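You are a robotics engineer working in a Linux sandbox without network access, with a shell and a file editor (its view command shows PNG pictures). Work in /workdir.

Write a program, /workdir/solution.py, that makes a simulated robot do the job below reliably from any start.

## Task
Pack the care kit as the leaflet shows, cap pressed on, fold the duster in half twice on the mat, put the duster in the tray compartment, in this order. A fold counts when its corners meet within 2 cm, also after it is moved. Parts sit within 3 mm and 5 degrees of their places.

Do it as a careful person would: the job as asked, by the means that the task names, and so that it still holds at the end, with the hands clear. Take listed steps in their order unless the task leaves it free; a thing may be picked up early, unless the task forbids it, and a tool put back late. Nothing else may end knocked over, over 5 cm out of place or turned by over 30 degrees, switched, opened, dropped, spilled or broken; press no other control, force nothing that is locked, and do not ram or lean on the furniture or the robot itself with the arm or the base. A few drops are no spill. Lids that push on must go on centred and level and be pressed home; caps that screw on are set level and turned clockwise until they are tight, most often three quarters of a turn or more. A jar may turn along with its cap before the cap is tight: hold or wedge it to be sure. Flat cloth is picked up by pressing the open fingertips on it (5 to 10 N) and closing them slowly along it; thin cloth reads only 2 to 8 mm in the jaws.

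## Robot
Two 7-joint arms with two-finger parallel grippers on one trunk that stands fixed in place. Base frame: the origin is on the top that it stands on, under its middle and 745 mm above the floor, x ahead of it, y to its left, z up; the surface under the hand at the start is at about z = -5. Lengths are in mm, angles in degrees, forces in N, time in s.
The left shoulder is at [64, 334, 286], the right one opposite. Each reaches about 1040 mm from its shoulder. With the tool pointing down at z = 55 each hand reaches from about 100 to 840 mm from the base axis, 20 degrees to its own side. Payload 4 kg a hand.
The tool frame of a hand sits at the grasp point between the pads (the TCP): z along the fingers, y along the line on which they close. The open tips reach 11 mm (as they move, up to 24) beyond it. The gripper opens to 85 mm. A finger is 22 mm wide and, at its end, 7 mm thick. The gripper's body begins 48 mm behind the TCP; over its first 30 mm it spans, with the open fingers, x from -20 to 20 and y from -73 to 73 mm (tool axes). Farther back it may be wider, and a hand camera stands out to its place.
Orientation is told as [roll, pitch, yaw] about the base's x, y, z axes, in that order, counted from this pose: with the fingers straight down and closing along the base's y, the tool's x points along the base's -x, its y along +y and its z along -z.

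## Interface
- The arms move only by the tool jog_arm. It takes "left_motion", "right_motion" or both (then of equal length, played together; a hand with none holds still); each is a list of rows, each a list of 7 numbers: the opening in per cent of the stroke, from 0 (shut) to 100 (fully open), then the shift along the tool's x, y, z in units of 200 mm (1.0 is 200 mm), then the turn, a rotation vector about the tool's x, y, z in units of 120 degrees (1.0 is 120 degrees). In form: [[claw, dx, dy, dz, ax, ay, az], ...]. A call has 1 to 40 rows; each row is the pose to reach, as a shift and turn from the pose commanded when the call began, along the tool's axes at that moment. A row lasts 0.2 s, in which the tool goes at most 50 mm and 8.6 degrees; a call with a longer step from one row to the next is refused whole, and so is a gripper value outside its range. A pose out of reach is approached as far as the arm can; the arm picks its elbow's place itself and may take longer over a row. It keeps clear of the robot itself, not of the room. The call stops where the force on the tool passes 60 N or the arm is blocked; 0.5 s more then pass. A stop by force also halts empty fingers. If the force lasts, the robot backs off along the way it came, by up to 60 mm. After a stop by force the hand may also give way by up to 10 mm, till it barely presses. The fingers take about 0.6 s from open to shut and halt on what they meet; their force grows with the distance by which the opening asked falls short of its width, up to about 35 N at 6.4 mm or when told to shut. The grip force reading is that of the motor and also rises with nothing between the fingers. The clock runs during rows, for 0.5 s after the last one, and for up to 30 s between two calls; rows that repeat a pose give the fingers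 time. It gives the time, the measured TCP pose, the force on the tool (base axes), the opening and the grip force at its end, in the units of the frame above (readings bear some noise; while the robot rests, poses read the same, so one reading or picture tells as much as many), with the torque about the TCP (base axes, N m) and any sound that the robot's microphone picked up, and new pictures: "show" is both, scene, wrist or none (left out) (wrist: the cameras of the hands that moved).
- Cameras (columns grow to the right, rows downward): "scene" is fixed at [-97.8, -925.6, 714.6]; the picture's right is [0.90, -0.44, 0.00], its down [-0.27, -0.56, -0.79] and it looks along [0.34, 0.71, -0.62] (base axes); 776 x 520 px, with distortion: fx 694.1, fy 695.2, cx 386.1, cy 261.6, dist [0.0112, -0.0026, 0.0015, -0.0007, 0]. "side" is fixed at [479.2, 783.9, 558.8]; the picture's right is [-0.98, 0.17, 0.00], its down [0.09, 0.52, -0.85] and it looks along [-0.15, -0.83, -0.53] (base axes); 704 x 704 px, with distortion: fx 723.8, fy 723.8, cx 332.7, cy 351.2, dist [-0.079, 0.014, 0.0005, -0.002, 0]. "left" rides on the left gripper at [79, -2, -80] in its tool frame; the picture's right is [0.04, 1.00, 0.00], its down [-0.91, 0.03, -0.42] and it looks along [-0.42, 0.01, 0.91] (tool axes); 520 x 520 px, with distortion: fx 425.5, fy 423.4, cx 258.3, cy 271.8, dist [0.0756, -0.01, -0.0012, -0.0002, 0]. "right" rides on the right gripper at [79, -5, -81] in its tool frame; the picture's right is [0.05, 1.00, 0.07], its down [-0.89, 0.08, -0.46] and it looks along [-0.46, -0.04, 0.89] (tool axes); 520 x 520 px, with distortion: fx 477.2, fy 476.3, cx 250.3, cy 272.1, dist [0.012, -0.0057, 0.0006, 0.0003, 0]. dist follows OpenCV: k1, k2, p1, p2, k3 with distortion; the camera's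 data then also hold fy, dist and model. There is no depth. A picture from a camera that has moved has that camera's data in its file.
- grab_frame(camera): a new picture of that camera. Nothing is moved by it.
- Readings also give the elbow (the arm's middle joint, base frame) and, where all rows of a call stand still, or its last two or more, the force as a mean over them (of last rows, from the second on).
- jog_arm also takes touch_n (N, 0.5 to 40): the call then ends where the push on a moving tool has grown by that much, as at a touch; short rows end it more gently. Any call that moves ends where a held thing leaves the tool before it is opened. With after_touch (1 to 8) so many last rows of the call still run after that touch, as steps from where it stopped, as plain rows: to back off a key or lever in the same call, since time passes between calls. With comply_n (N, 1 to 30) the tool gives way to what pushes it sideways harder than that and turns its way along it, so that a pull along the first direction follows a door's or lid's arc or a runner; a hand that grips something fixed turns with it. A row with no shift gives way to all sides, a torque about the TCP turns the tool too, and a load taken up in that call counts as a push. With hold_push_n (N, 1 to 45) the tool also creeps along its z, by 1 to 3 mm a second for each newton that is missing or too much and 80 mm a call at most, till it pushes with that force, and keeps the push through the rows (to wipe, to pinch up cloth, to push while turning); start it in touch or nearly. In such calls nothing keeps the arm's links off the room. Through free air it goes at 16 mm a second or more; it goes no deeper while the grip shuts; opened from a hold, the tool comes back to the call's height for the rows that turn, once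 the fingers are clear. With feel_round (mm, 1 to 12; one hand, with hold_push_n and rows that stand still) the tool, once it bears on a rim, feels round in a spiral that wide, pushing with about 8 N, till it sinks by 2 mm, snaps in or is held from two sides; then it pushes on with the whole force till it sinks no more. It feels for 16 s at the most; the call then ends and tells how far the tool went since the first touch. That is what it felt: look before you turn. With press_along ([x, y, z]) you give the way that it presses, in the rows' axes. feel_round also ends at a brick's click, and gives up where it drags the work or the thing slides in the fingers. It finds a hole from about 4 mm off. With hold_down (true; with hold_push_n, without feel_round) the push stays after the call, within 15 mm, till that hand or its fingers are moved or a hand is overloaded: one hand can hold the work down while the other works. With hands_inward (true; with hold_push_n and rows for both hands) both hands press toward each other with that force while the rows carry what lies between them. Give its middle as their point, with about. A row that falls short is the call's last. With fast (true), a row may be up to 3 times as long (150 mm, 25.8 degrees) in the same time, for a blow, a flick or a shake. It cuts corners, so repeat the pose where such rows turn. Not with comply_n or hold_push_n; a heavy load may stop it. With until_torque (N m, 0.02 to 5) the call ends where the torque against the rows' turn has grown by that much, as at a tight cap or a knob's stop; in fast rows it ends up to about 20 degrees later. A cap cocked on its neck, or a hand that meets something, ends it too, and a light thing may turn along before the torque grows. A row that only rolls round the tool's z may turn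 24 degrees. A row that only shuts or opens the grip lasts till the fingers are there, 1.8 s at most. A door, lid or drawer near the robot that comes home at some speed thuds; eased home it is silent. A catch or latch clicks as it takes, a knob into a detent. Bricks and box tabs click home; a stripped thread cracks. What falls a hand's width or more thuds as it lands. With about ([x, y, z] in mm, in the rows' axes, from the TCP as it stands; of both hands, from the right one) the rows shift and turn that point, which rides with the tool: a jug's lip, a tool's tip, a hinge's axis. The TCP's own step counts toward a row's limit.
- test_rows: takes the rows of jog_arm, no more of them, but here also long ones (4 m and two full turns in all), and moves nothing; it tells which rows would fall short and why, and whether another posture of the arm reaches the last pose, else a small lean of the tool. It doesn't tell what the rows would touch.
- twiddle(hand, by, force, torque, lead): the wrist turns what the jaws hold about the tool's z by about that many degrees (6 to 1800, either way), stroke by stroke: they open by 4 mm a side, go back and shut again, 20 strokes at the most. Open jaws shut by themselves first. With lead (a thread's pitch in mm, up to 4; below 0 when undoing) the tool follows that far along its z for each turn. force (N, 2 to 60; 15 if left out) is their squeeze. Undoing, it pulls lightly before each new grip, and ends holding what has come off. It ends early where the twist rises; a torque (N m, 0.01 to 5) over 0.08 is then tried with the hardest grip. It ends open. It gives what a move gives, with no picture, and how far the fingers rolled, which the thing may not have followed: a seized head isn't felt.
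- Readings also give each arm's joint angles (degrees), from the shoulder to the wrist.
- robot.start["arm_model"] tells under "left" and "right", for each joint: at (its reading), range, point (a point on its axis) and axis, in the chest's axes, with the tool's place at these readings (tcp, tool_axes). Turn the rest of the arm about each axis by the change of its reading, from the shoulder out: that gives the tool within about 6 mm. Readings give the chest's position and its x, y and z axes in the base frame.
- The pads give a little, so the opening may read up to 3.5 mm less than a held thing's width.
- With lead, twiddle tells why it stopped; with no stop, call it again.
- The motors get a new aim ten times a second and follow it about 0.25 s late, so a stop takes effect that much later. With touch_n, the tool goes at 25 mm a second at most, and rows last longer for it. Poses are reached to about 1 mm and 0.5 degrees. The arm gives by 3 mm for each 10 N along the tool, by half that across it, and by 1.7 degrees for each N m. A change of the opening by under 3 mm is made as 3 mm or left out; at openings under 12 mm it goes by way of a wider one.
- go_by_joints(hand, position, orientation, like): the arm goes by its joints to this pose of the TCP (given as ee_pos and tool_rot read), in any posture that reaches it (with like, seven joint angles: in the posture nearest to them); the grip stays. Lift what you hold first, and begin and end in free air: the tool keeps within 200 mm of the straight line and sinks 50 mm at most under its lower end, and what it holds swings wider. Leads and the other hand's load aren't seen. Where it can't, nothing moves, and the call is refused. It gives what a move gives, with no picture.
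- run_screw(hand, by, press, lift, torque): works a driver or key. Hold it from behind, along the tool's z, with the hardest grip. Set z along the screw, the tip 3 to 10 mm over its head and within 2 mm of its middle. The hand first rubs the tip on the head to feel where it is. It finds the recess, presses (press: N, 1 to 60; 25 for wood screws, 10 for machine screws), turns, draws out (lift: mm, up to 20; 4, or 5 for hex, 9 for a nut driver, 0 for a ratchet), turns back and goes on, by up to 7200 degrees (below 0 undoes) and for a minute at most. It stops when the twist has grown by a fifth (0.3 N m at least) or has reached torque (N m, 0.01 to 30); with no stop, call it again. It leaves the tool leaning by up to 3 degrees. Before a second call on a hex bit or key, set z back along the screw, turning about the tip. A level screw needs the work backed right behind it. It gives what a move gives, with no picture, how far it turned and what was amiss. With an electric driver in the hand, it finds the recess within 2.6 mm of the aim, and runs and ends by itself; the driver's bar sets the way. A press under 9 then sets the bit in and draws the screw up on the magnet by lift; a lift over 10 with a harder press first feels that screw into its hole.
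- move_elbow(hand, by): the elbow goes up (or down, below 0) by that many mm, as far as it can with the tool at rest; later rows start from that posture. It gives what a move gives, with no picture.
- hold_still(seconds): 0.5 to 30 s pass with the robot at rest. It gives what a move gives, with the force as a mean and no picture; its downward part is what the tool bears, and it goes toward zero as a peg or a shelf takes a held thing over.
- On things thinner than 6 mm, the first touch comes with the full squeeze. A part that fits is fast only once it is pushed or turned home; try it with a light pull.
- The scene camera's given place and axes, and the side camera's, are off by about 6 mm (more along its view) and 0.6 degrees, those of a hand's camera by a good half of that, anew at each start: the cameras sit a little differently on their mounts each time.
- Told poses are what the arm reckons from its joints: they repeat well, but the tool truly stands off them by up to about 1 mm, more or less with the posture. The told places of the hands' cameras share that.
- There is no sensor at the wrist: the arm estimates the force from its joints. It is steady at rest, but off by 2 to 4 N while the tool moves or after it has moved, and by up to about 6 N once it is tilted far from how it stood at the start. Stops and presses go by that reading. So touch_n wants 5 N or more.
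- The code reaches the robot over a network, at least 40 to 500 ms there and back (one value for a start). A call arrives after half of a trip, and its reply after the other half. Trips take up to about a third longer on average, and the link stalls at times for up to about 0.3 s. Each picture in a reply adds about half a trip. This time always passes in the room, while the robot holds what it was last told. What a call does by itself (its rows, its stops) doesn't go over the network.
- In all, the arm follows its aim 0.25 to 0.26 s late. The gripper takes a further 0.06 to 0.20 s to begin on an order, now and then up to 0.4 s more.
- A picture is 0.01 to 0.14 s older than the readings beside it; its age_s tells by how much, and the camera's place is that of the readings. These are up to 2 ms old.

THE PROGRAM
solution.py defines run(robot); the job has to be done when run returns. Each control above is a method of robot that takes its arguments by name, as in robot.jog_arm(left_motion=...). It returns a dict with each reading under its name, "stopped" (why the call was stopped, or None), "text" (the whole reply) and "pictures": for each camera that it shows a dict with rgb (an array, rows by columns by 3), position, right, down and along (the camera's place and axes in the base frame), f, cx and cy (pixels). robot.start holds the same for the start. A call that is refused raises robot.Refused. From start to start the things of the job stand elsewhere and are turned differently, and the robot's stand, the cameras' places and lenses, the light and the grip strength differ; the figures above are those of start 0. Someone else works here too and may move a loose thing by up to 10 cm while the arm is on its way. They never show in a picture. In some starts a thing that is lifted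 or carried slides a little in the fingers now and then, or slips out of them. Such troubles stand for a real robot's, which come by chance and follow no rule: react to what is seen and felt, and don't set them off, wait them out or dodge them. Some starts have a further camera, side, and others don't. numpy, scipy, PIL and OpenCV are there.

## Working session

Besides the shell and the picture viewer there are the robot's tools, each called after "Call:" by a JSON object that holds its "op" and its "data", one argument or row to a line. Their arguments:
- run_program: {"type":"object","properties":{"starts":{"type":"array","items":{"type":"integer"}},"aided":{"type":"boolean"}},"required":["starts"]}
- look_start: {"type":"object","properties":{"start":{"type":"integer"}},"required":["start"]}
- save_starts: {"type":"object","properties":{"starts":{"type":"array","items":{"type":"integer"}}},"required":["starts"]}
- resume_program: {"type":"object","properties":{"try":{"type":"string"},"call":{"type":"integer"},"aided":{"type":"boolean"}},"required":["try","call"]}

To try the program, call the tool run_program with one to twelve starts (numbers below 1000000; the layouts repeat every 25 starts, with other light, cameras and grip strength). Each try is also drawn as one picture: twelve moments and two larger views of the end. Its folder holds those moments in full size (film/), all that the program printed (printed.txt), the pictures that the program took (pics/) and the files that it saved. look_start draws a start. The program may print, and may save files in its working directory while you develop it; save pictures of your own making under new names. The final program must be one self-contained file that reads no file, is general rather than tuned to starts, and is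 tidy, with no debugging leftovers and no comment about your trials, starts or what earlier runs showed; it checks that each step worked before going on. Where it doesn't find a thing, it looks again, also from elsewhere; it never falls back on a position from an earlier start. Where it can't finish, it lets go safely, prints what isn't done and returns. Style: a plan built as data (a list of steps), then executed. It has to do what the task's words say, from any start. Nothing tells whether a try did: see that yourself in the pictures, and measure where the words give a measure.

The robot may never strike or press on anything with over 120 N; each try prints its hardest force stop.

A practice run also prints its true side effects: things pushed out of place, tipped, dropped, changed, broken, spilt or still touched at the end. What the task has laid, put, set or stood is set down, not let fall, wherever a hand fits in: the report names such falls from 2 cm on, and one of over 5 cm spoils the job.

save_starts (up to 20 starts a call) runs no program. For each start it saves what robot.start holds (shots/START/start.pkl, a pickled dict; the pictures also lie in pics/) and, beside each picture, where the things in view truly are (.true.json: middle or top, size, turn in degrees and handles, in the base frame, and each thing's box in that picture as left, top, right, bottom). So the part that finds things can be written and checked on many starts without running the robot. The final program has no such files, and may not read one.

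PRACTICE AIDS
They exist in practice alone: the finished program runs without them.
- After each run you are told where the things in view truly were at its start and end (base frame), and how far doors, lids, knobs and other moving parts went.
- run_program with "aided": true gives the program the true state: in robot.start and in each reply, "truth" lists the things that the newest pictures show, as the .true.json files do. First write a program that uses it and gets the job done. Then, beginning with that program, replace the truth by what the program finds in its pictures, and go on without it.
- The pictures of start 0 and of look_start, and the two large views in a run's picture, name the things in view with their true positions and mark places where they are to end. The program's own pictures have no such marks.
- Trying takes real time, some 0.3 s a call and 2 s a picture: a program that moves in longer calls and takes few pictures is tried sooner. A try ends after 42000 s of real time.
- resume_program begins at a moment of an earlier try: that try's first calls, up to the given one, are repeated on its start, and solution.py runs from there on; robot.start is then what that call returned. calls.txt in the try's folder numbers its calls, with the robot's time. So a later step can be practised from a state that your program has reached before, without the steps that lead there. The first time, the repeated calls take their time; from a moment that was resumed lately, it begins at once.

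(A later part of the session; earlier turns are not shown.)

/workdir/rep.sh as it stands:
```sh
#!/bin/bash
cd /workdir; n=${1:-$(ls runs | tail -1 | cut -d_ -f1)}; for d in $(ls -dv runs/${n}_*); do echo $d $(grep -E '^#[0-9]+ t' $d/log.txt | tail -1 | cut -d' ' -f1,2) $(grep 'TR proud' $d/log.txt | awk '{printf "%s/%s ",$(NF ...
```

Call:
{"op": "run_program", "data": {
  "starts": [43,27,34,35,38,39],
  "aided": true
}}

```text
start 43: the program ran to its end; ended at 906 s after 467 calls; force stops 0; side effects: none; picture: runs/054_start43/film.png
truly, at the start (base frame, mm): small wax tin middle [519.0, -257.0, 7.0], turned -101.0 degrees; cork block middle [212.0, -293.0, 10.0], turned 66.0 degrees; oil bottle middle [359.0, -273.0, 35.0], turned 131.0 degrees; wax brush middle [185.0, -344.0, 42.0], turned -88.0 degrees; beech wax stick middle [335.0, -340.0, 27.0], turned -88.0 degrees; walnut wax stick middle [235.0, -343.0, 27.0], turned -88.0 degrees; white wax stick middle [285.0, -341.0, 27.0], turned -88.0 degrees; bottle cap middle [392.0, -396.0, 2.0], turned 71.0 degrees; duster middle [309.0, 195.0, -3.0], its own corners [[151.0, 307.0, -3.0], [192.0, 40.0, -3.0], [466.0, 82.0, -3.0], [425.0, 350.0, -3.0]], 99% lying open; mat top [294.0, 209.0, -4.0], turned -88.0 degrees; tray compartment top [376.0, -119.0, -1.0], turned -95.0 degrees; leaflet middle [594.0, 13.0, 126.0], turned -88.0 degrees; wooden tray middle [306.0, -113.0, 8.0], turned -95.0 degrees
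truly, at the end (base frame, mm): small wax tin middle [245.0, -47.0, 23.0], turned 15.0 degrees; cork block middle [250.0, -111.0, 22.0], turned 85.0 degrees; oil bottle middle [241.0, -173.0, 41.0], turned 166.0 degrees; wax brush middle [183.0, -33.0, 44.0], turned -16.0 degrees; beech wax stick middle [179.0, -78.0, 29.0], turned -25.0 degrees; walnut wax stick middle [175.0, -125.0, 29.0], turned -16.0 degrees; white wax stick middle [171.0, -170.0, 29.0], turned -46.0 degrees; bottle cap middle [241.0, -173.0, 80.0], turned 126.0 degrees; duster middle [374.0, -123.0, 2.0], its own corners [[316.0, -52.0, 1.0], [314.0, -51.0, 2.0], [315.0, -55.0, 3.0], [315.0, -55.0, 0.0]], 27% lying open; mat top [294.0, 209.0, -4.0], turned -88.0 degrees; tray compartment top [376.0, -119.0, -1.0], turned -95.0 degrees

start 27: the program ran to its end; ended at 838 s after 450 calls; force stops 0; side effects: none; picture: runs/054_start27/film.png
truly, at the start (base frame, mm): small wax tin middle [345.0, -414.0, 9.0], turned 54.0 degrees; cork block middle [473.0, -327.0, 12.0], turned -104.0 degrees; oil bottle middle [171.0, -362.0, 37.0], turned 139.0 degrees; wax brush middle [299.0, -345.0, 44.0], turned -90.0 degrees; beech wax stick middle [349.0, -345.0, 29.0], turned -90.0 degrees; walnut wax stick middle [249.0, -345.0, 29.0], turned -90.0 degrees; white wax stick middle [399.0, -345.0, 29.0], turned -90.0 degrees; bottle cap middle [255.0, -433.0, 4.0], turned -122.0 degrees; duster middle [385.0, 226.0, 0.0], its own corners [[237.0, 350.0, -1.0], [257.0, 80.0, -1.0], [534.0, 101.0, -1.0], [513.0, 371.0, -1.0]], 99% lying open; mat top [374.0, 205.0, -2.0], turned -90.0 degrees; tray compartment top [446.0, -110.0, 1.0], turned -92.0 degrees; leaflet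 middle [660.0, 20.0, 128.0], turned -91.0 degrees; wooden tray middle [376.0, -107.0, 10.0], turned -92.0 degrees
truly, at the end (base frame, mm): small wax tin middle [313.0, -43.0, 25.0], turned 149.0 degrees; cork block middle [320.0, -107.0, 24.0], turned -92.0 degrees; oil bottle middle [314.0, -170.0, 43.0], turned -153.0 degrees; wax brush middle [249.0, -33.0, 46.0], turned -32.0 degrees; beech wax stick middle [247.0, -78.0, 31.0], turned -33.0 degrees; walnut wax stick middle [246.0, -124.0, 31.0], turned -42.0 degrees; white wax stick middle [243.0, -170.0, 31.0], turned -52.0 degrees; bottle cap middle [314.0, -170.0, 82.0], turned -64.0 degrees; duster middle [448.0, -107.0, 5.0], its own corners [[390.0, -32.0, 4.0], [397.0, -24.0, 5.0], [390.0, -56.0, 4.0], [387.0, -40.0, 2.0]], 28% lying open; mat top [374.0, 205.0, -2.0], turned -90.0 degrees; tray compartment top [446.0, -109.0, 1.0], turned -92.0 degrees

start 34: the program ran to its end; ended at 1058 s after 486 calls; force stops 0; side effects: none; picture: runs/054_start34/film.png
truly, at the start (base frame, mm): small wax tin middle [484.0, -245.0, 5.0], turned 139.0 degrees; cork block middle [506.0, -357.0, 8.0], turned 81.0 degrees; oil bottle middle [183.0, -347.0, 33.0], turned -44.0 degrees; wax brush middle [437.0, -322.0, 40.0], turned -83.0 degrees; beech wax stick middle [337.0, -334.0, 25.0], turned -83.0 degrees; walnut wax stick middle [288.0, -340.0, 25.0], turned -83.0 degrees; white wax stick middle [387.0, -328.0, 25.0], turned -83.0 degrees; bottle cap middle [122.0, -196.0, 0.0], turned -53.0 degrees; duster middle [348.0, 238.0, -5.0], its own corners [[173.0, 320.0, -5.0], [261.0, 65.0, -5.0], [524.0, 155.0, -5.0], [435.0, 411.0, -5.0]], 99% lying open; mat top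 [347.0, 221.0, -6.0], turned -83.0 degrees; tray compartment top [458.0, -97.0, -3.0], turned -78.0 degrees; leaflet middle [663.0, 52.0, 124.0], turned -83.0 degrees; wooden tray middle [389.0, -112.0, 6.0], turned -78.0 degrees
truly, at the end (base frame, mm): small wax tin middle [312.0, -67.0, 21.0], turned 111.0 degrees; cork block middle [335.0, -126.0, 20.0], turned -78.0 degrees; oil bottle middle [345.0, -188.0, 39.0], turned 26.0 degrees; wax brush middle [248.0, -71.0, 42.0], turned -27.0 degrees; beech wax stick middle [258.0, -116.0, 27.0], turned -27.0 degrees; walnut wax stick middle [268.0, -161.0, 27.0], turned -28.0 degrees; white wax stick middle [277.0, -206.0, 27.0], turned -48.0 degrees; bottle cap middle [345.0, -188.0, 78.0], turned -92.0 degrees; duster middle [456.0, -96.0, 0.0], its own corners [[382.0, -38.0, -2.0], [381.0, -36.0, 0.0], [378.0, -56.0, 0.0], [382.0, -44.0, -2.0]], 28% lying open; mat top [347.0, 221.0, -6.0], turned -83.0 degrees; tray compartment top [458.0, -96.0, -3.0], turned -78.0 degrees

start 35: the program ran to its end; ended at 954 s after 481 calls; force stops 0; side effects: none; picture: runs/054_start35/film.png
truly, at the start (base frame, mm): small wax tin middle [209.0, -405.0, 10.0], turned 169.0 degrees; cork block middle [277.0, -437.0, 13.0], turned -106.0 degrees; oil bottle middle [94.0, -238.0, 38.0], turned -163.0 degrees; wax brush middle [226.0, -324.0, 45.0], turned -92.0 degrees; beech wax stick middle [276.0, -326.0, 30.0], turned -92.0 degrees; walnut wax stick middle [375.0, -329.0, 30.0], turned -92.0 degrees; white wax stick middle [325.0, -327.0, 30.0], turned -92.0 degrees; bottle cap middle [571.0, -228.0, 5.0], turned 144.0 degrees; duster middle [355.0, 252.0, 1.0], its own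 corners [[203.0, 372.0, 0.0], [230.0, 103.0, 0.0], [506.0, 130.0, 0.0], [479.0, 400.0, 0.0]], 98% lying open; mat top [369.0, 222.0, -1.0], turned -92.0 degrees; tray compartment top [423.0, -126.0, 2.0], turned -95.0 degrees; leaflet middle [655.0, 26.0, 129.0], turned -92.0 degrees; wooden tray middle [353.0, -120.0, 11.0], turned -95.0 degrees
truly, at the end (base frame, mm): small wax tin middle [293.0, -53.0, 26.0], turned -116.0 degrees; cork block middle [298.0, -117.0, 25.0], turned 84.0 degrees; oil bottle middle [287.0, -180.0, 44.0], turned 172.0 degrees; wax brush middle [230.0, -38.0, 47.0], turned -39.0 degrees; beech wax stick middle [226.0, -83.0, 32.0], turned -35.0 degrees; walnut wax stick middle [222.0, -129.0, 32.0], turned -36.0 degrees; white wax stick middle [218.0, -175.0, 32.0], turned -56.0 degrees; bottle cap middle [287.0, -180.0, 83.0], turned -102.0 degrees; duster middle [421.0, -132.0, 5.0], its own corners [[365.0, -53.0, 4.0], [368.0, -61.0, 5.0], [367.0, -62.0, 6.0], [364.0, -56.0, 3.0]], 27% lying open; mat top [369.0, 222.0, -1.0], turned -92.0 degrees; tray compartment top [423.0, -126.0, 2.0], turned -96.0 degrees

start 38: the program ran to its end; ended at 878 s after 469 calls; force stops 0; side effects: none; picture: runs/054_start38/film.png
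truly, at the start (base frame, mm): small wax tin middle [505.0, -286.0, 9.0], turned 139.0 degrees; cork block middle [317.0, -450.0, 12.0], turned -162.0 degrees; oil bottle middle [429.0, -429.0, 37.0], turned 116.0 degrees; wax brush middle [215.0, -343.0, 44.0], turned -91.0 degrees; beech wax stick middle [365.0, -345.0, 29.0], turned -91.0 degrees; walnut wax stick middle [265.0, -344.0, 29.0], turned -91.0 degrees; white wax stick middle [315.0, -344.0, 29.0], turned -91.0 degrees; bottle cap middle [592.0, -298.0, 4.0], turned 109.0 degrees; duster middle [339.0, 182.0, -1.0], its own corners [[178.0, 289.0, -1.0], [226.0, 23.0, -1.0], [499.0, 72.0, -1.0], [451.0, 339.0, -1.0]], 99% lying open; mat top [346.0, 206.0, -2.0], turned -91.0 degrees; tray compartment top [408.0, -125.0, 1.0], turned -90.0 degrees; leaflet middle [637.0, -2.0, 128.0], turned -91.0 degrees; wooden tray middle [338.0, -125.0, 10.0], turned -90.0 degrees
truly, at the end (base frame, mm): small wax tin middle [271.0, -64.0, 25.0], turned 175.0 degrees; cork block middle [281.0, -127.0, 24.0], turned -90.0 degrees; oil bottle middle [277.0, -190.0, 43.0], turned -174.0 degrees; wax brush middle [208.0, -55.0, 46.0], turned -30.0 degrees; beech wax stick middle [208.0, -102.0, 31.0], turned -29.0 degrees; walnut wax stick middle [207.0, -148.0, 31.0], turned -40.0 degrees; white wax stick middle [208.0, -193.0, 31.0], turned -50.0 degrees; bottle cap middle [277.0, -190.0, 82.0], turned 138.0 degrees; duster middle [407.0, -136.0, 4.0], its own corners [[341.0, -72.0, 2.0], [340.0, -71.0, 4.0], [339.0, -77.0, 4.0], [340.0, -74.0, 2.0]], 26% lying open; mat top [346.0, 206.0, -2.0], turned -91.0 degrees; tray compartment top [408.0, -125.0, 1.0], turned -90.0 degrees

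start 39: the program ran to its end; ended at 1028 s after 474 calls; force stops 0; side effects: none; picture: runs/054_start39/film.png
truly, at the start (base frame, mm): small wax tin middle [377.0, -545.0, 9.0], turned 91.0 degrees; cork block middle [79.0, -551.0, 12.0], turned 15.0 degrees; oil bottle middle [3.0, -605.0, 37.0], turned 145.0 degrees; wax brush middle [262.0, -620.0, 44.0], turned -94.0 degrees; beech wax stick middle [163.0, -614.0, 29.0], turned -94.0 degrees; walnut wax stick middle [212.0, -617.0, 29.0], turned -94.0 degrees; white wax stick middle [312.0, -623.0, 29.0], turned -94.0 degrees; bottle cap middle [387.0, -707.0, 3.0], turned 7.0 degrees; duster middle [315.0, -97.0, -1.0], its own corners [[176.0, 37.0, -2.0], [176.0, -233.0, -2.0], [454.0, -233.0, -2.0], [454.0, 39.0, -2.0]], 99% lying open; mat top [321.0, -73.0, -2.0], turned -94.0 degrees; tray compartment top [377.0, -400.0, 1.0], turned -96.0 degrees; leaflet middle [602.0, -296.0, 127.0], turned -94.0 degrees
truly, at the end (base frame, mm): small wax tin middle [247.0, -327.0, 25.0], turned 165.0 degrees; cork block middle [252.0, -391.0, 24.0], turned -96.0 degrees; oil bottle middle [241.0, -453.0, 43.0], turned -172.0 degrees; wax brush middle [184.0, -312.0, 46.0], turned -44.0 degrees; beech wax stick middle [180.0, -358.0, 31.0], turned -35.0 degrees; walnut wax stick middle [175.0, -403.0, 31.0], turned 55.0 degrees; white wax stick middle [171.0, -449.0, 31.0], turned -76.0 degrees; bottle cap middle [241.0, -453.0, 81.0], turned 20.0 degrees; duster middle [375.0, -406.0, 3.0], its own corners [[319.0, -327.0, 2.0], [322.0, -336.0, 3.0], [322.0, -337.0, 4.0], [319.0, -330.0, 1.0]], 27% lying open; mat top [321.0, -73.0, -2.0], turned -94.0 degrees; tray compartment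 top [377.0, -400.0, 1.0], turned -96.0 degrees
```

```bash
cd /workdir && ./rep.sh
```

```text
runs/054_start27 #450 t838.4 0.6/0.0 -0.1/0.0 -0.0/0.0 0.0/0.0 0.2/0.0 0.2/0.0 0.6/0.0 0.8/0.0
> uster  [[-140,135],[-141,-136],[137,-135],[136,136]] d [12,20] s0.61 y1.32/-0.25
>  once  [[-2,0],[4,-268],[77,-231],[-2,-4]] d [1,-1] s0.62 y1.33/-0.25 pinch 6 2.2 2.2
> twice 32 [[-4,-16],[-1,0],[19,-17],[-5,-19]] d [3,14] s0.54 y1.33/-0.25 scoop 2.2
> twice 33 [[-2,-10],[4,-1],[3,-33],[-3,-18]] d [13,17] s0.44 y1.34/0.35 scoop 11.2
runs/054_start34 #486 t1058.0 0.4/0.0 0.0/0.0 0.2/0.0 1.8/1.0 0.6/0.0 0.6/0.0 0.5/0.0 0.3/0.0 0.6/0.0
> uster  [[-141,137],[-141,-133],[137,-133],[136,138]] d [6,16] s0.62 y1.45/0.35
>  once  [[-1,1],[-3,-264],[5,-269],[-1,-2]] d [0,-3] s0.72 y1.46/-0.33 pinch 6 2.1 2.1
> twice 11 [[1,-6],[-1,2],[5,-1],[1,-9]] d [-2,7] s0.81 y1.47/-0.32 scoop 2.3
> twice 20 [[13,15],[12,17],[5,-2],[11,9]] d [-5,-7] s0.45 y1.46/0.42 scoop 12.0
runs/054_start35 #481 t953.8 0.4/0.0 -0.1/0.0 0.2/0.0 0.5/1.0 0.3/0.0 -0.0/0.0 0.1/0.0 0.7/0.0
> uster  [[-141,135],[-141,-135],[136,-136],[136,136]] d [-13,30] s0.68 y0.97/0.31
>  once  [[-2,0],[1,-270],[2,-270],[-2,-2]] d [0,-1] s0.71 y0.98/-0.26 pinch 6 2.7 2.1
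> twice 4 [[-1,1],[2,0],[2,-1],[0,-1]] d [-1,-1] s0.65 y0.99/-0.26 scoop 2.4
> twice 9 [[-1,0],[3,-7],[3,-9],[-1,-3]] d [5,0] s0.62 y0.98/0.25 scoop 14.4
runs/054_start38 #469 t878.2 0.6/0.0 0.1/0.0 0.4/0.0 0.6/0.0 0.6/0.0 0.6/0.0 0.7/0.0 1.5/0.0
> uster  [[-141,136],[-141,-135],[137,-135],[137,136]] d [-5,-24] s0.68 y0.92/0.40
>  once  [[-1,1],[0,-267],[1,-267],[0,0]] d [-1,-4] s0.76 y0.93/-0.21 pinch 6 1.9 1.9
> twice 7 [[1,-5],[2,1],[2,-3],[2,-6]] d [-2,6] s0.61 y0.93/-0.20 scoop 1.9
> twice 6 [[5,1],[4,3],[3,-3],[4,0]] d [-2,-15] s0.62 y0.93/0.31 scoop 3.3
runs/054_start39 #474 t1027.7 0.5/0.0 -0.0/0.0 0.7/0.0 0.7/0.0 0.3/0.0 0.3/0.0 0.5/0.0 1.1/0.0
> uster  [[-140,135],[-140,-135],[138,-135],[138,137]] d [-4,-25] s0.69 y1.11/-0.29
>  once  [[-1,0],[2,-268],[4,-269],[2,-1]] d [0,-2] s0.75 y1.13/-0.29 pinch 6 1.9 1.9
> twice 4 [[0,0],[3,-1],[3,-2],[2,-1]] d [0,0] s0.80 y1.13/-0.30 scoop 2.5
> twice 11 [[-1,0],[4,-9],[4,-10],[0,-3]] d [5,0] s0.64 y1.14/0.37 scoop 13.6
runs/054_start43 #467 t905.6 0.3/0.0 -0.2/0.0 0.4/0.0 0.3/0.0 0.2/0.0 0.0/0.0 0.0/0.0 0.7/0.0
> uster  [[-141,135],[-141,-135],[136,-135],[136,136]] d [16,-15] s0.64 y1.49/-0.46
>  once  [[-2,0],[-4,-264],[10,-271],[-2,-4]] d [0,-3] s0.65 y1.51/0.44 pinch 6 2.1 2.1
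> twice 14 [[-4,-7],[-6,-1],[3,0],[-4,-11]] d [3,7] s0.57 y1.50/0.09 scoop 2.4
> twice 5 [[1,-1],[-1,0],[0,-4],[0,-4]] d [2,-5] s0.74 y1.52/0.29 scoop 5.9
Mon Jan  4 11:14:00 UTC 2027
```

```bash
cd /workdir && ls && wc -l src/*.py && cat src/g_cloth.py src/h_fold.py
```

```text
cz.py
dev
dry.py
ds.py
ed.py
fake.py
lay.py
lg.sh
mf.sh
mk.sh
mkids.py
mont.py
mx.sh
old
pics
pv.py
rep.sh
rows.py
rs.sh
runs
seq.py
sh.py
shots
show.py
solution.py
src
start0
t.py
t12.py
t13.py
t14.py
t15.py
t16.py
t17.py
t17.txt
t18.py
tr.py
truth_all.txt
tu.py
v
  142 src/a_base.py
  252 src/b_arm.py
  292 src/c_see.py
  127 src/d_things.py
  263 src/e_bench.py
  340 src/f_pack.py
  118 src/g_cloth.py
  140 src/h_fold.py
   63 src/z_plan.py
 1737 total
# ---------------------------------------------------------------------------------------------
# The duster: holding it
# ---------------------------------------------------------------------------------------------
# The hands hold the cloth along a line. The frame of such a line has its origin at the
# fingertips, y along the line and x along the way in which the fingers close.

PINCH_GAP, PLEAT_GAPS = 55, (28, 22, 14)
FLAP = 23    # how much of the cloth stands between the pads


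def leaning(frame, x, z, lean=0.0):
    """A line at this place in a frame, with the hands leaning toward its x."""
    return frame @ Pose(x * X + z * Z, spin(lean * Y))


@dataclass(frozen=True)
class Hold:
    """Where along a line a hand holds it, and how the hand is turned."""
    arm: Arm
    place: float
    yaw: float

    def tool(self, line, gap=0.0):
        return line @ Pose(self.place * Y + tip_reach(gap) * Z, hand_axes(self.yaw))

    def ease(self, lines, blocks):
        """The degrees left to the joints' limits along these lines; not above zero if they can't be followed."""
        tools = [self.tool(line) for line in lines]
        turns = [self.arm.joints_for(tool)[4::2].sum() for tool in tools]
        if abs(np.diff(turns)).max() > 150 or self.arm.clearance(tools, blocks, PLEAT_GAPS[0]) < 3:
            return 0
        return min(map(self.arm.slack, tools))


@dataclass(frozen=True)
class Scoop:
    """A way to take an edge by its faces: the hand's lean, and the lower fingertip's x and z with the opening."""
    lean: float
    stops: tuple

    def line(self, frame, x, z, gap):
        return leaning(frame, x, z, self.lean) @ upright(-gap / 2 * X)

    def lines(self, frame):
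        return [self.line(frame, *stop) for stop in self.stops]

    def take(self, hold, frame):
        lead([hold], self.lines(frame)[:1], self.stops[0][2], step=20)
        for before, after in zip(self.stops, self.stops[1:]):
            rows = np.linspace(before, after, int(norm(np.subtract(after, before)) / 7.5) + 2)[1:]
            lead([hold], [self.line(frame, *row) for row in rows], rows[:, 2], dwell=1 if after[2] else 3)


RIM_SCOOP = Scoop(50, ((62, 20, 50), (62, -16, 50), (21, -16, 50), (21, -16, 27.5), (3, 5, 0)))
MAT_SCOOP = Scoop(30, ((38, 10, 70), (36, 3.8, 70), (6, 3.8, 70), (6, 7.8, 0)))


def plan_holds(bench, options):
    """The first holds that can follow their lines, and those lines. An option gives each arm's place, and lines."""
    blocks = bench.parts() + bench.room()
    for places, lines in options:
        teams = [[Hold(arm, place, yaw) for arm, place in places.items()] for yaw in (90, -90)]
        eases = [min(hold.ease(lines, blocks) for hold in holds) for holds in teams]
        if max(eases) > 0:
            return teams[np.argmax(eases)], lines
    raise Trouble("the duster is out of reach")


def lead(holds, lines, gaps=0.0, **options):
    """Move the hands with their line through these poses and openings."""
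    stops = list(zip(lines, np.broadcast_to(gaps, len(lines))))
    holds[0].arm.body.move({hold.arm: [(hold.tool(line, gap), gap) for line, gap in stops] for hold in holds}, **options)


def reach(bench, holds, line, gap):
    """Bring the open hands above a line."""
    for hold in holds:
        hold.arm.set_gap(gap)
        hold.arm.travel(hold.tool(line + 80 * Z, gap), bench.blocks(hold.arm))
    lead(holds, [line + 55 * Z], gap, step=30, dwell=1)


def pinch(holds, line):
    """Press the open fingertips on the cloth and close them slowly along it, which draws up a pleat.

    They shut on the pleat just above the mat. A hand that gets nothing presses again, and for longer.
    """
    body = holds[0].arm.body
    for gap in PLEAT_GAPS:
        lead(holds, [line + 20 * Z], PINCH_GAP, rows=3)
        lead(holds, [line + 4 * Z], PINCH_GAP, step=8, dwell=1)
        body.move({hold.arm: [hold.arm.aim] for hold in holds}, dwell=7, hold_push_n=8)
        for rows in (round((PINCH_GAP - gap) / 4), 2, 2):
            if body.move({hold.arm: [(hold.arm.aim, gap)] for hold in holds}, rows=rows, dwell=1, hold_push_n=8):
                break
        lead(holds, [line + 5 * Z], gap, rows=3, dwell=1)
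        lead(holds, [line + 3 * Z], rows=7, dwell=2)
        holds = [hold for hold in holds if not hold.arm.holds_something]
        if not holds:
            return
    raise Trouble("the fingers did not pick up the duster")


def carry(holds, lines, step=12, dwell=0):
    """Lead the held cloth through these lines."""
    if not all(hold.arm.holds_something for hold in holds):
        raise Trouble("the fingers do not hold the duster")
    lead(holds, lines, step=step, dwell=dwell)
    holds[0].arm.check()


def lay_off(holds, line, gap, aside, rise):
    """Open the hands while they give way toward the flap between the pads, and take them up."""
    way = unit(level(line.axes[:, 0]))
    lead(holds, [line + aside * way + rise * Z], gap, rows=4)
    lead(holds, [line + 2 * aside * way + 45 * Z], gap, step=10)


# ---------------------------------------------------------------------------------------------
# The duster: folding and stowing
# ---------------------------------------------------------------------------------------------
# Lifted by a pleat along its middle, the duster hangs folded once and is laid down so. Its end is
# then rested on the tray's rim, where a finger gets under both layers, and turned over to the other
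# end. The paths give x and z of the held line, counted from where the corners come to lie.

TOUCH_DOWN = ((-56, 172), (-46, 154), (-22, 128), (12, 105))
FIRST_LAY = ((57, 75), (88, 44), (106, 22), (117, 12))
RIM_Y, RIM_HOLD_Y = 96, 83
TURN_OVER = ((0.06, 58), (0.25, 92), (0.5, 103), (0.75, 75), (0.9, 40), (1, 12))
LAST_LAY = ((-71, 90), (49, 85), (91, 50), (109, 22), (119, 10))
PINCH_PLACES, PLEAT_STRETCH = (113, 89, 66), 3


def find_cloth(bench, face, distance):
    """Look from two sides for the cloth's upper face, round where it should be. Gives the views."""
    park(bench, bench.left)
    bench.right.set_gap(STROKE)
    for farther in (0, 170):
        middle = bench.cloth.out(face.spots.mean(0))
        views = [view for turn in (-35, 35) for view in bench.look_at(bench.right, middle, distance + farther, turn, 10)]
        rests = [upright(bench.cloth.at[2] * Z, bench.cloth.yaw + turn) for turn in range(-40, 41, 2)]
        guesses = [bench.cloth] + seek(face, rests, views, middle, 350, 2)[:12] if views else []
        guesses = [guess for guess in guesses
                   if norm(guess.at - bench.cloth.at) < 160 and cover(guess.out(face.spots), views, bench.cloth_tone) > 0.65]
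        scored = best_fit(face, guesses[:6], views, (8, 8, 0, 0, 0, 4), reaches=(4, 3, 3))
        if scored and scored[0][1] > 0.3:
            bench.cloth = max(scored, key=lambda each: each[1] + cover(each[0].out(face.spots), views)
                              - cover(each[0].out(face.fringe), views, bench.cloth_tone or np.inf))[0]
            return views
    raise Trouble(f"the {face.name} was not found")


def check_fold(bench, _attempt, face):
    """Find the folded duster, and see that no layer of it sticks out."""
    views = find_cloth(bench, face, 330)
    if cover(bench.cloth.out(face.fringe), views, bench.cloth_tone) > 0.15:
        raise Trouble("the corners of the duster do not meet")


def check_unmoved(bench, face):
    """See from near by that the cloth still lies where it was found."""
    views = [bench.right.look()]
    pose = fit(face, bench.cloth, views, (3, 3, 2, 0, 0, 1), reaches=(8, 5, 3), pivot=bench.cloth.into(bench.right.pose.at))
    if support(face, pose, views) < 0.1:
        raise Trouble("the duster has been moved")


def on_mat(bench, x, y, yaw=0.0):
    """A frame on the mat, given in that of the cloth."""
    return upright(level(bench.cloth.out([x, y, 0])) + bench.mat.at[2] * Z, bench.cloth.yaw + yaw)


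def first_lay(hem, drag, rise):
    """The lines that lay the doubled cloth down, with its hem dragged so far and its right end raised so high."""
    return [leaning(hem, x - drag, z) for x, z in TOUCH_DOWN] + [
        leaning(hem @ Pose(share * rise / 2 * Z, spin(-share * rise / 4 * X)), x, z, 10 * share)
        for (x, z), share in zip(FIRST_LAY, (0.4, 0.7, 0.9, 1))]


def hem_by_rim(bench):
    """The middle of the doubled cloth's hem when it lies on the mat, with its end on the compartment's rim."""
    hem = bench.tray @ upright([COMPARTMENT_MIDDLE[0] - FOLDED / 2, RIM_HOLD_Y + PINCH_PLACES[0] + PLEAT_STRETCH,
                                MAT_HEIGHT - TRAY_HEIGHT])
    beyond_mat = bench.mat.into(hem.out([FOLDED + 8, DUSTER_HALF, 0]))[0] - MAT_HALF[0]
    return hem @ upright(-np.clip(beyond_mat, 0, 18) * X)


def fold_first(bench, _attempt):
    """Fold the duster in half on the mat, and leave its right end on the rim of the compartment."""
    bench.cloth = bench.mat + Z
    views = find_cloth(bench, DUSTER, 470)
    bench.cloth_tone = np.median(yellowness(bench.cloth.out(DUSTER.spots), views))
    middle = on_mat(bench, 0, 0)
    flat = first_lay(bench.mat @ upright([0, -30, 0]), 0, 0)
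    propped = first_lay(hem_by_rim(bench), 45, TRAY_HEIGHT - MAT_HEIGHT)
    way = [middle, middle + TOUCH_DOWN[0][1] * Z, *flat, *propped]
    holds, _ = plan_holds(bench, [({bench.right: -PINCH_PLACES[0], bench.left: place}, way) for place in PINCH_PLACES])
    reach(bench, holds, middle, PINCH_GAP)
    check_unmoved(bench, DUSTER)
    pinch(holds, middle)
    holds = [replace(hold, place=hold.place + np.copysign(PLEAT_STRETCH, hold.place)) for hold in holds]
    for lift, lay in ((way[1:2], flat), ([flat[3] + 15 * Z, flat[2] + 45 * Z], propped)):
        carry(holds, lift)
        carry(holds, lay[:1], step=25, dwell=3)
        carry(holds, lay[1:], dwell=5)
    lay_off(holds, propped[-1], 45, 3, 10)
    lead(holds, [propped[-1] + 110 * Z], 45, step=25)
    bench.cloth = hem_by_rim(bench) @ upright([-3, DUSTER_HALF, 2])


def turn_over(end, rim, lean):
    """The lines that take the cloth's end from the rim over to its other end, and away from there."""
    span = end.into(rim.at)[0]
    arc = [leaning(end, span + (FLAP - span) * share, z, RIM_SCOOP.lean + (lean - RIM_SCOOP.lean) * min(1, 1.25 * share))
           for share, z in TURN_OVER]
    return RIM_SCOOP.lines(rim)[:1] + arc + [leaning(end, FLAP - 18, 60, lean)]


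def fold_second(bench, attempt):
    """Take the end that rests on the rim and lay it on the other end."""
    if attempt:
        find_cloth(bench, STRIP, 330)
    end = on_mat(bench, FOLDED / 2 - 2, 2.5, -90)
    rim = bench.tray @ upright([bench.tray.into(end.out([240, 2, 0]))[0], RIM_Y, 0], -90)
    (hold,), lines = plan_holds(bench, [({bench.right: 0}, turn_over(end, rim, lean)) for lean in range(-25, 20, 5)])
    reach(bench, [hold], lines[0], RIM_SCOOP.stops[0][2])
    check_unmoved(bench, STRIP)
    RIM_SCOOP.take(hold, rim)
    carry([hold], lines[1:-2])
    carry([hold], lines[-2:-1], step=8, dwell=1)
    lay_off([hold], lines[-2], 13, -8, 3)
    bench.cloth = bench.cloth + 3 * Z


def stow(bench, attempt):
    """Take the folded duster by its second crease and draw it over the rim into the compartment."""
    if attempt:
        find_cloth(bench, SQUARE, 330)
    crease = on_mat(bench, FOLDED / 2, FLAP - DUSTER_HALF, -90)
    end = bench.tray @ upright([COMPARTMENT_MIDDLE[0], FOLDED / 2 - 2, -COMPARTMENT_DEPTH], -90)
    way = [leaning(crease, -20, 70)] + [leaning(end, x, z, max(0, x / 8)) for x, z in LAST_LAY]
    (hold,), lines = plan_holds(bench, [({bench.right: 0}, MAT_SCOOP.lines(crease) + way)])
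    reach(bench, [hold], lines[0], MAT_SCOOP.stops[0][2])
    check_unmoved(bench, SQUARE)
    MAT_SCOOP.take(hold, crease)
    carry([hold], way)
    lay_off([hold], way[-1], hold.arm.gap + 10, 5, 3)
    bench.cloth = end @ upright([0, -FOLDED / 2, 5], 90)


def check_stowed(bench, attempt):
    """See that the duster lies within the compartment and is still folded."""
    check_fold(bench, attempt, SQUARE)
    corners = bench.tray.into(bench.cloth.out(list(product((0, FOLDED), (0, -FOLDED), [0]))))
    if (abs(corners[:, :2] - COMPARTMENT_MIDDLE) > np.add(COMPARTMENT_HALF, 3)).any():
        raise Trouble("the duster is not within the compartment")
```

```bash
cd /workdir && cat src/z_plan.py && cat dev/y.py dev/x.py && cat mf.sh mx.sh rs.sh rep.sh && cat dev/r1.py
```

```text
# ---------------------------------------------------------------------------------------------
# The plan
# ---------------------------------------------------------------------------------------------

@dataclass(frozen=True)
class Step:
    """A step of the job. Its action checks its own outcome and raises Trouble if that is not right."""
    name: str
    action: object
    arguments: tuple = ()
    attempts: int = 3


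def let_go(bench):
    """Set down whatever the hands still hold, and take them up from the work."""
    arms = bench.left, bench.right
    laden = [arm for arm in arms if arm.holds_something]
    if laden:
        bench.body.move({arm: [Pose(level(arm.aim.at) + (bench.floor_at(arm.aim.at) + 35) * Z, arm.aim.axes)]
                         for arm in laden}, step=5, touch_n=7)
    for arm in laden:
        arm.load = np.empty((0, 3))
        arm.set_gap(arm.gap + 12, 3)
    bench.body.move({arm: [arm.raised(arm.aim, bench.table + 140, 0, False)] for arm in arms}, step=15)


def stand_clear(bench, _attempt):
    for arm in (bench.left, bench.right):
        park(bench, arm)


PLAN = [
    Step("find the tray, the mat and the leaflet", find_furniture),
    Step("find the parts of the kit", find_parts),
    *(Step(f"pack the {part.name}", pack, (part,), 6) for part in LOOSE + RACKED),
    Step("fold the duster in half", fold_first),
    Step("check the first fold", check_fold, (STRIP,), 2),
    Step("fold the duster in half again", fold_second),
    Step("check the second fold", check_fold, (SQUARE,), 2),
    Step("put the duster in the compartment", stow),
    Step("check the duster in the compartment", check_stowed, (), 2),
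    Step("take the hands clear", stand_clear),
]


def carry_out(bench, step):
    for attempt in range(step.attempts):
        try:
            step.action(bench, attempt, *step.arguments)
            return True
        except Trouble as trouble:
            print(f"{step.name}: {trouble}")
            with suppress(Trouble):
                let_go(bench)
    return False


def run(robot):
    bench = Bench(robot)
    for index, step in enumerate(PLAN):
        if not carry_out(bench, step):
            print("Not done:", "; ".join(step.name for step in PLAN[index:]))
            return
I_=lambda a:str(np.round(a).astype(int).tolist()).replace(' ','')
_fc=find_cloth
def find_cloth(b,face,d):
    was=b.cloth; v=_fc(b,face,d); o=[]
    if TRUTH: C=np.array(TRUTH['duster']['own_corners']); o=[spread(C) if spread(C)<150 else '',I_(b.cloth.into(C)[:,:2])]
    log('REP >',face.name[-5:],*o,'d',I_(was.into(b.cloth.at)[:2]),'s%.2f y%.2f/%.2f'%(support(face,b.cloth,v),np.median(yellowness(b.cloth.out(face.spots),v)),np.quantile(yellowness(b.cloth.out(face.fringe),v),.85)),*NOTE); NOTE.clear(); return v
NOTE=[]
_pinch=pinch
def pinch(H,l): n=Body.n; _pinch(H,l); NOTE.extend(['pinch',Body.n-n]+[h.arm.gap for h in H])
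_take=Scoop.take
def take(s,h,fr): _take(s,h,fr); h.arm.look(); NOTE.extend(['scoop',h.arm.gap])
Scoop.take=take
I_=lambda a:str(np.round(a).astype(int).tolist()).replace(' ','')
TC=lambda:np.array(TRUTH['duster']['own_corners'])
def cloth_bench(b,attempt=0):
    G_['B_']=b; truth_bench(b); T=b.tray
    if 'DRY' not in G_: b.calibrate(b.right); b.mat=b.mat+(b.tray.at[2]-T.at[2])*Z; log('REP > tray',T.into(b.tray.at))
    b.packed=list(TN); G_['V']=VARS.get(sid(b.body.robot),{}); G_.update(V); log('REP > V',*V.items())
_fc=find_cloth
def find_cloth(b,face,d):
    if 'DRY' in G_:
        if face is DUSTER: C=TC(); b.cloth=upright(C.mean(0),b.mat.yaw+wrap(bearing(C[3]-C[0])-b.mat.yaw,90))
        park(b,b.left); return b.look_at(b.right,b.cloth.at,d,35,10)
    was=b.cloth; v=_fc(b,face,d); C=TC()
    log('REP >',face.name[-5:],spread(C) if spread(C)<150 else '',I_(b.cloth.into(C)[:,:2]),'d',I_(was.into(b.cloth.at)[:2]),'s%.2f c%.2f f%.2f'%(support(face,b.cloth,v),cover(b.cloth.out(face.spots),v,b.cloth_tone),cover(b.cloth.out(face.fringe),v,b.cloth_tone or 9))); return v
def check_unmoved(b,face):
    v=[b.right.look()]; p=fit(face,b.cloth,v,(3,3,2,0,0,1),reaches=(8,5,3),pivot=b.cloth.into(b.right.pose.at)); G_['UM']='um%.2f/%d'%(support(face,p,v),len(hits(face,p,v)))
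_pinch=pinch
def pinch(H,l): _pinch(H,l); log('REP > pinch',UM,*[(h.place,h.arm.gap) for h in H])
_take=Scoop.take
def take(s,h,fr):
    _take(s,h,fr); h.arm.look(); log('REP > scoop',UM,h.arm.gap)
Scoop.take=take
PLAN=[Step('bench',cloth_bench)]+[replace(s,attempts=1) for s in PLAN if 'duster' in s.name or 'fold' in s.name]
VARS={k:dict(KK=114) for k in(0,18,12,8)}
#!/bin/bash
cd /workdir; ./mk.sh src/[a-z]_*.py dev/hooks.py dev/hooks2.py dev/cx.py dev/y.py
#!/bin/bash
cd /workdir; ./mk.sh src/[a-z]_*.py dev/hooks.py dev/hooks2.py dev/tb.py dev/ids.py dev/cx.py dev/x.py
#!/bin/bash
# rs.sh try step file : resume build
cd /workdir; ./mk.sh src/[a-z]_*.py dev/hooks.py dev/hooks2.py dev/cx.py $3
python3 - <<F
import pickle
S=pickle.load(open('runs/$1/states.pkl','rb')); k=[k for k in S if '$2' in k][-1]
open('solution.py','a').write("ST=pickle.loads(bytes.fromhex(%r))\nPLAN=[Step('load',lambda b,a:load_state(b,ST))]+PLAN\n"%pickle.dumps(S[k]).hex()); print(k,S[k]['n'])
F
#!/bin/bash
cd /workdir; n=${1:-$(ls runs | tail -1 | cut -d_ -f1)}; for d in $(ls -dv runs/${n}_*); do echo $d $(grep -E '^#[0-9]+ t' $d/log.txt | tail -1 | cut -d' ' -f1,2) $(grep 'TR proud' $d/log.txt | awk '{printf "%s/%s ",$(NF-2),$(NF-1)}'); grep -E 'REP (!!|CRASH|>)|Error' $d/log.txt | cut -c5-${2:-170}; grep -E '^  File' $d/log.txt | tail -2; done; date
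def exp(b,a):
    H=[Hold(b.right,-113,90),Hold(b.left,89,90)]; l=b.right.pose@H[0].tool(upright(0*Z),55).inverse(); line=upright(level(l.at)+b.mat.at[2]*Z,l.yaw); body=b.body
    for k,(hs,g) in enumerate(((H,28),(H[1:],28),(H[1:],20),(H[1:],14))):
        if k: lead(hs,[line+20*Z],55,rows=4); lead(hs,[line+4*Z],55,step=8,dwell=1)
        body.move({h.arm:[h.arm.aim] for h in hs},dwell=7,hold_push_n=8)
        for rows in (round((55-g)/4),2,2):
            if body.move({h.arm:[(h.arm.aim,g)] for h in hs},rows=rows,dwell=1,hold_push_n=8): break
        rep(b,'pressed',line,b.left); lead(hs,[line+5*Z],g,rows=3,dwell=1); b.left.look(); lead(hs,[line+3*Z],rows=7,dwell=2); rep(b,'gap%.1f'%b.left.gap,line,b.left)
PLAN=[Step('exp',exp,(),1)]
```

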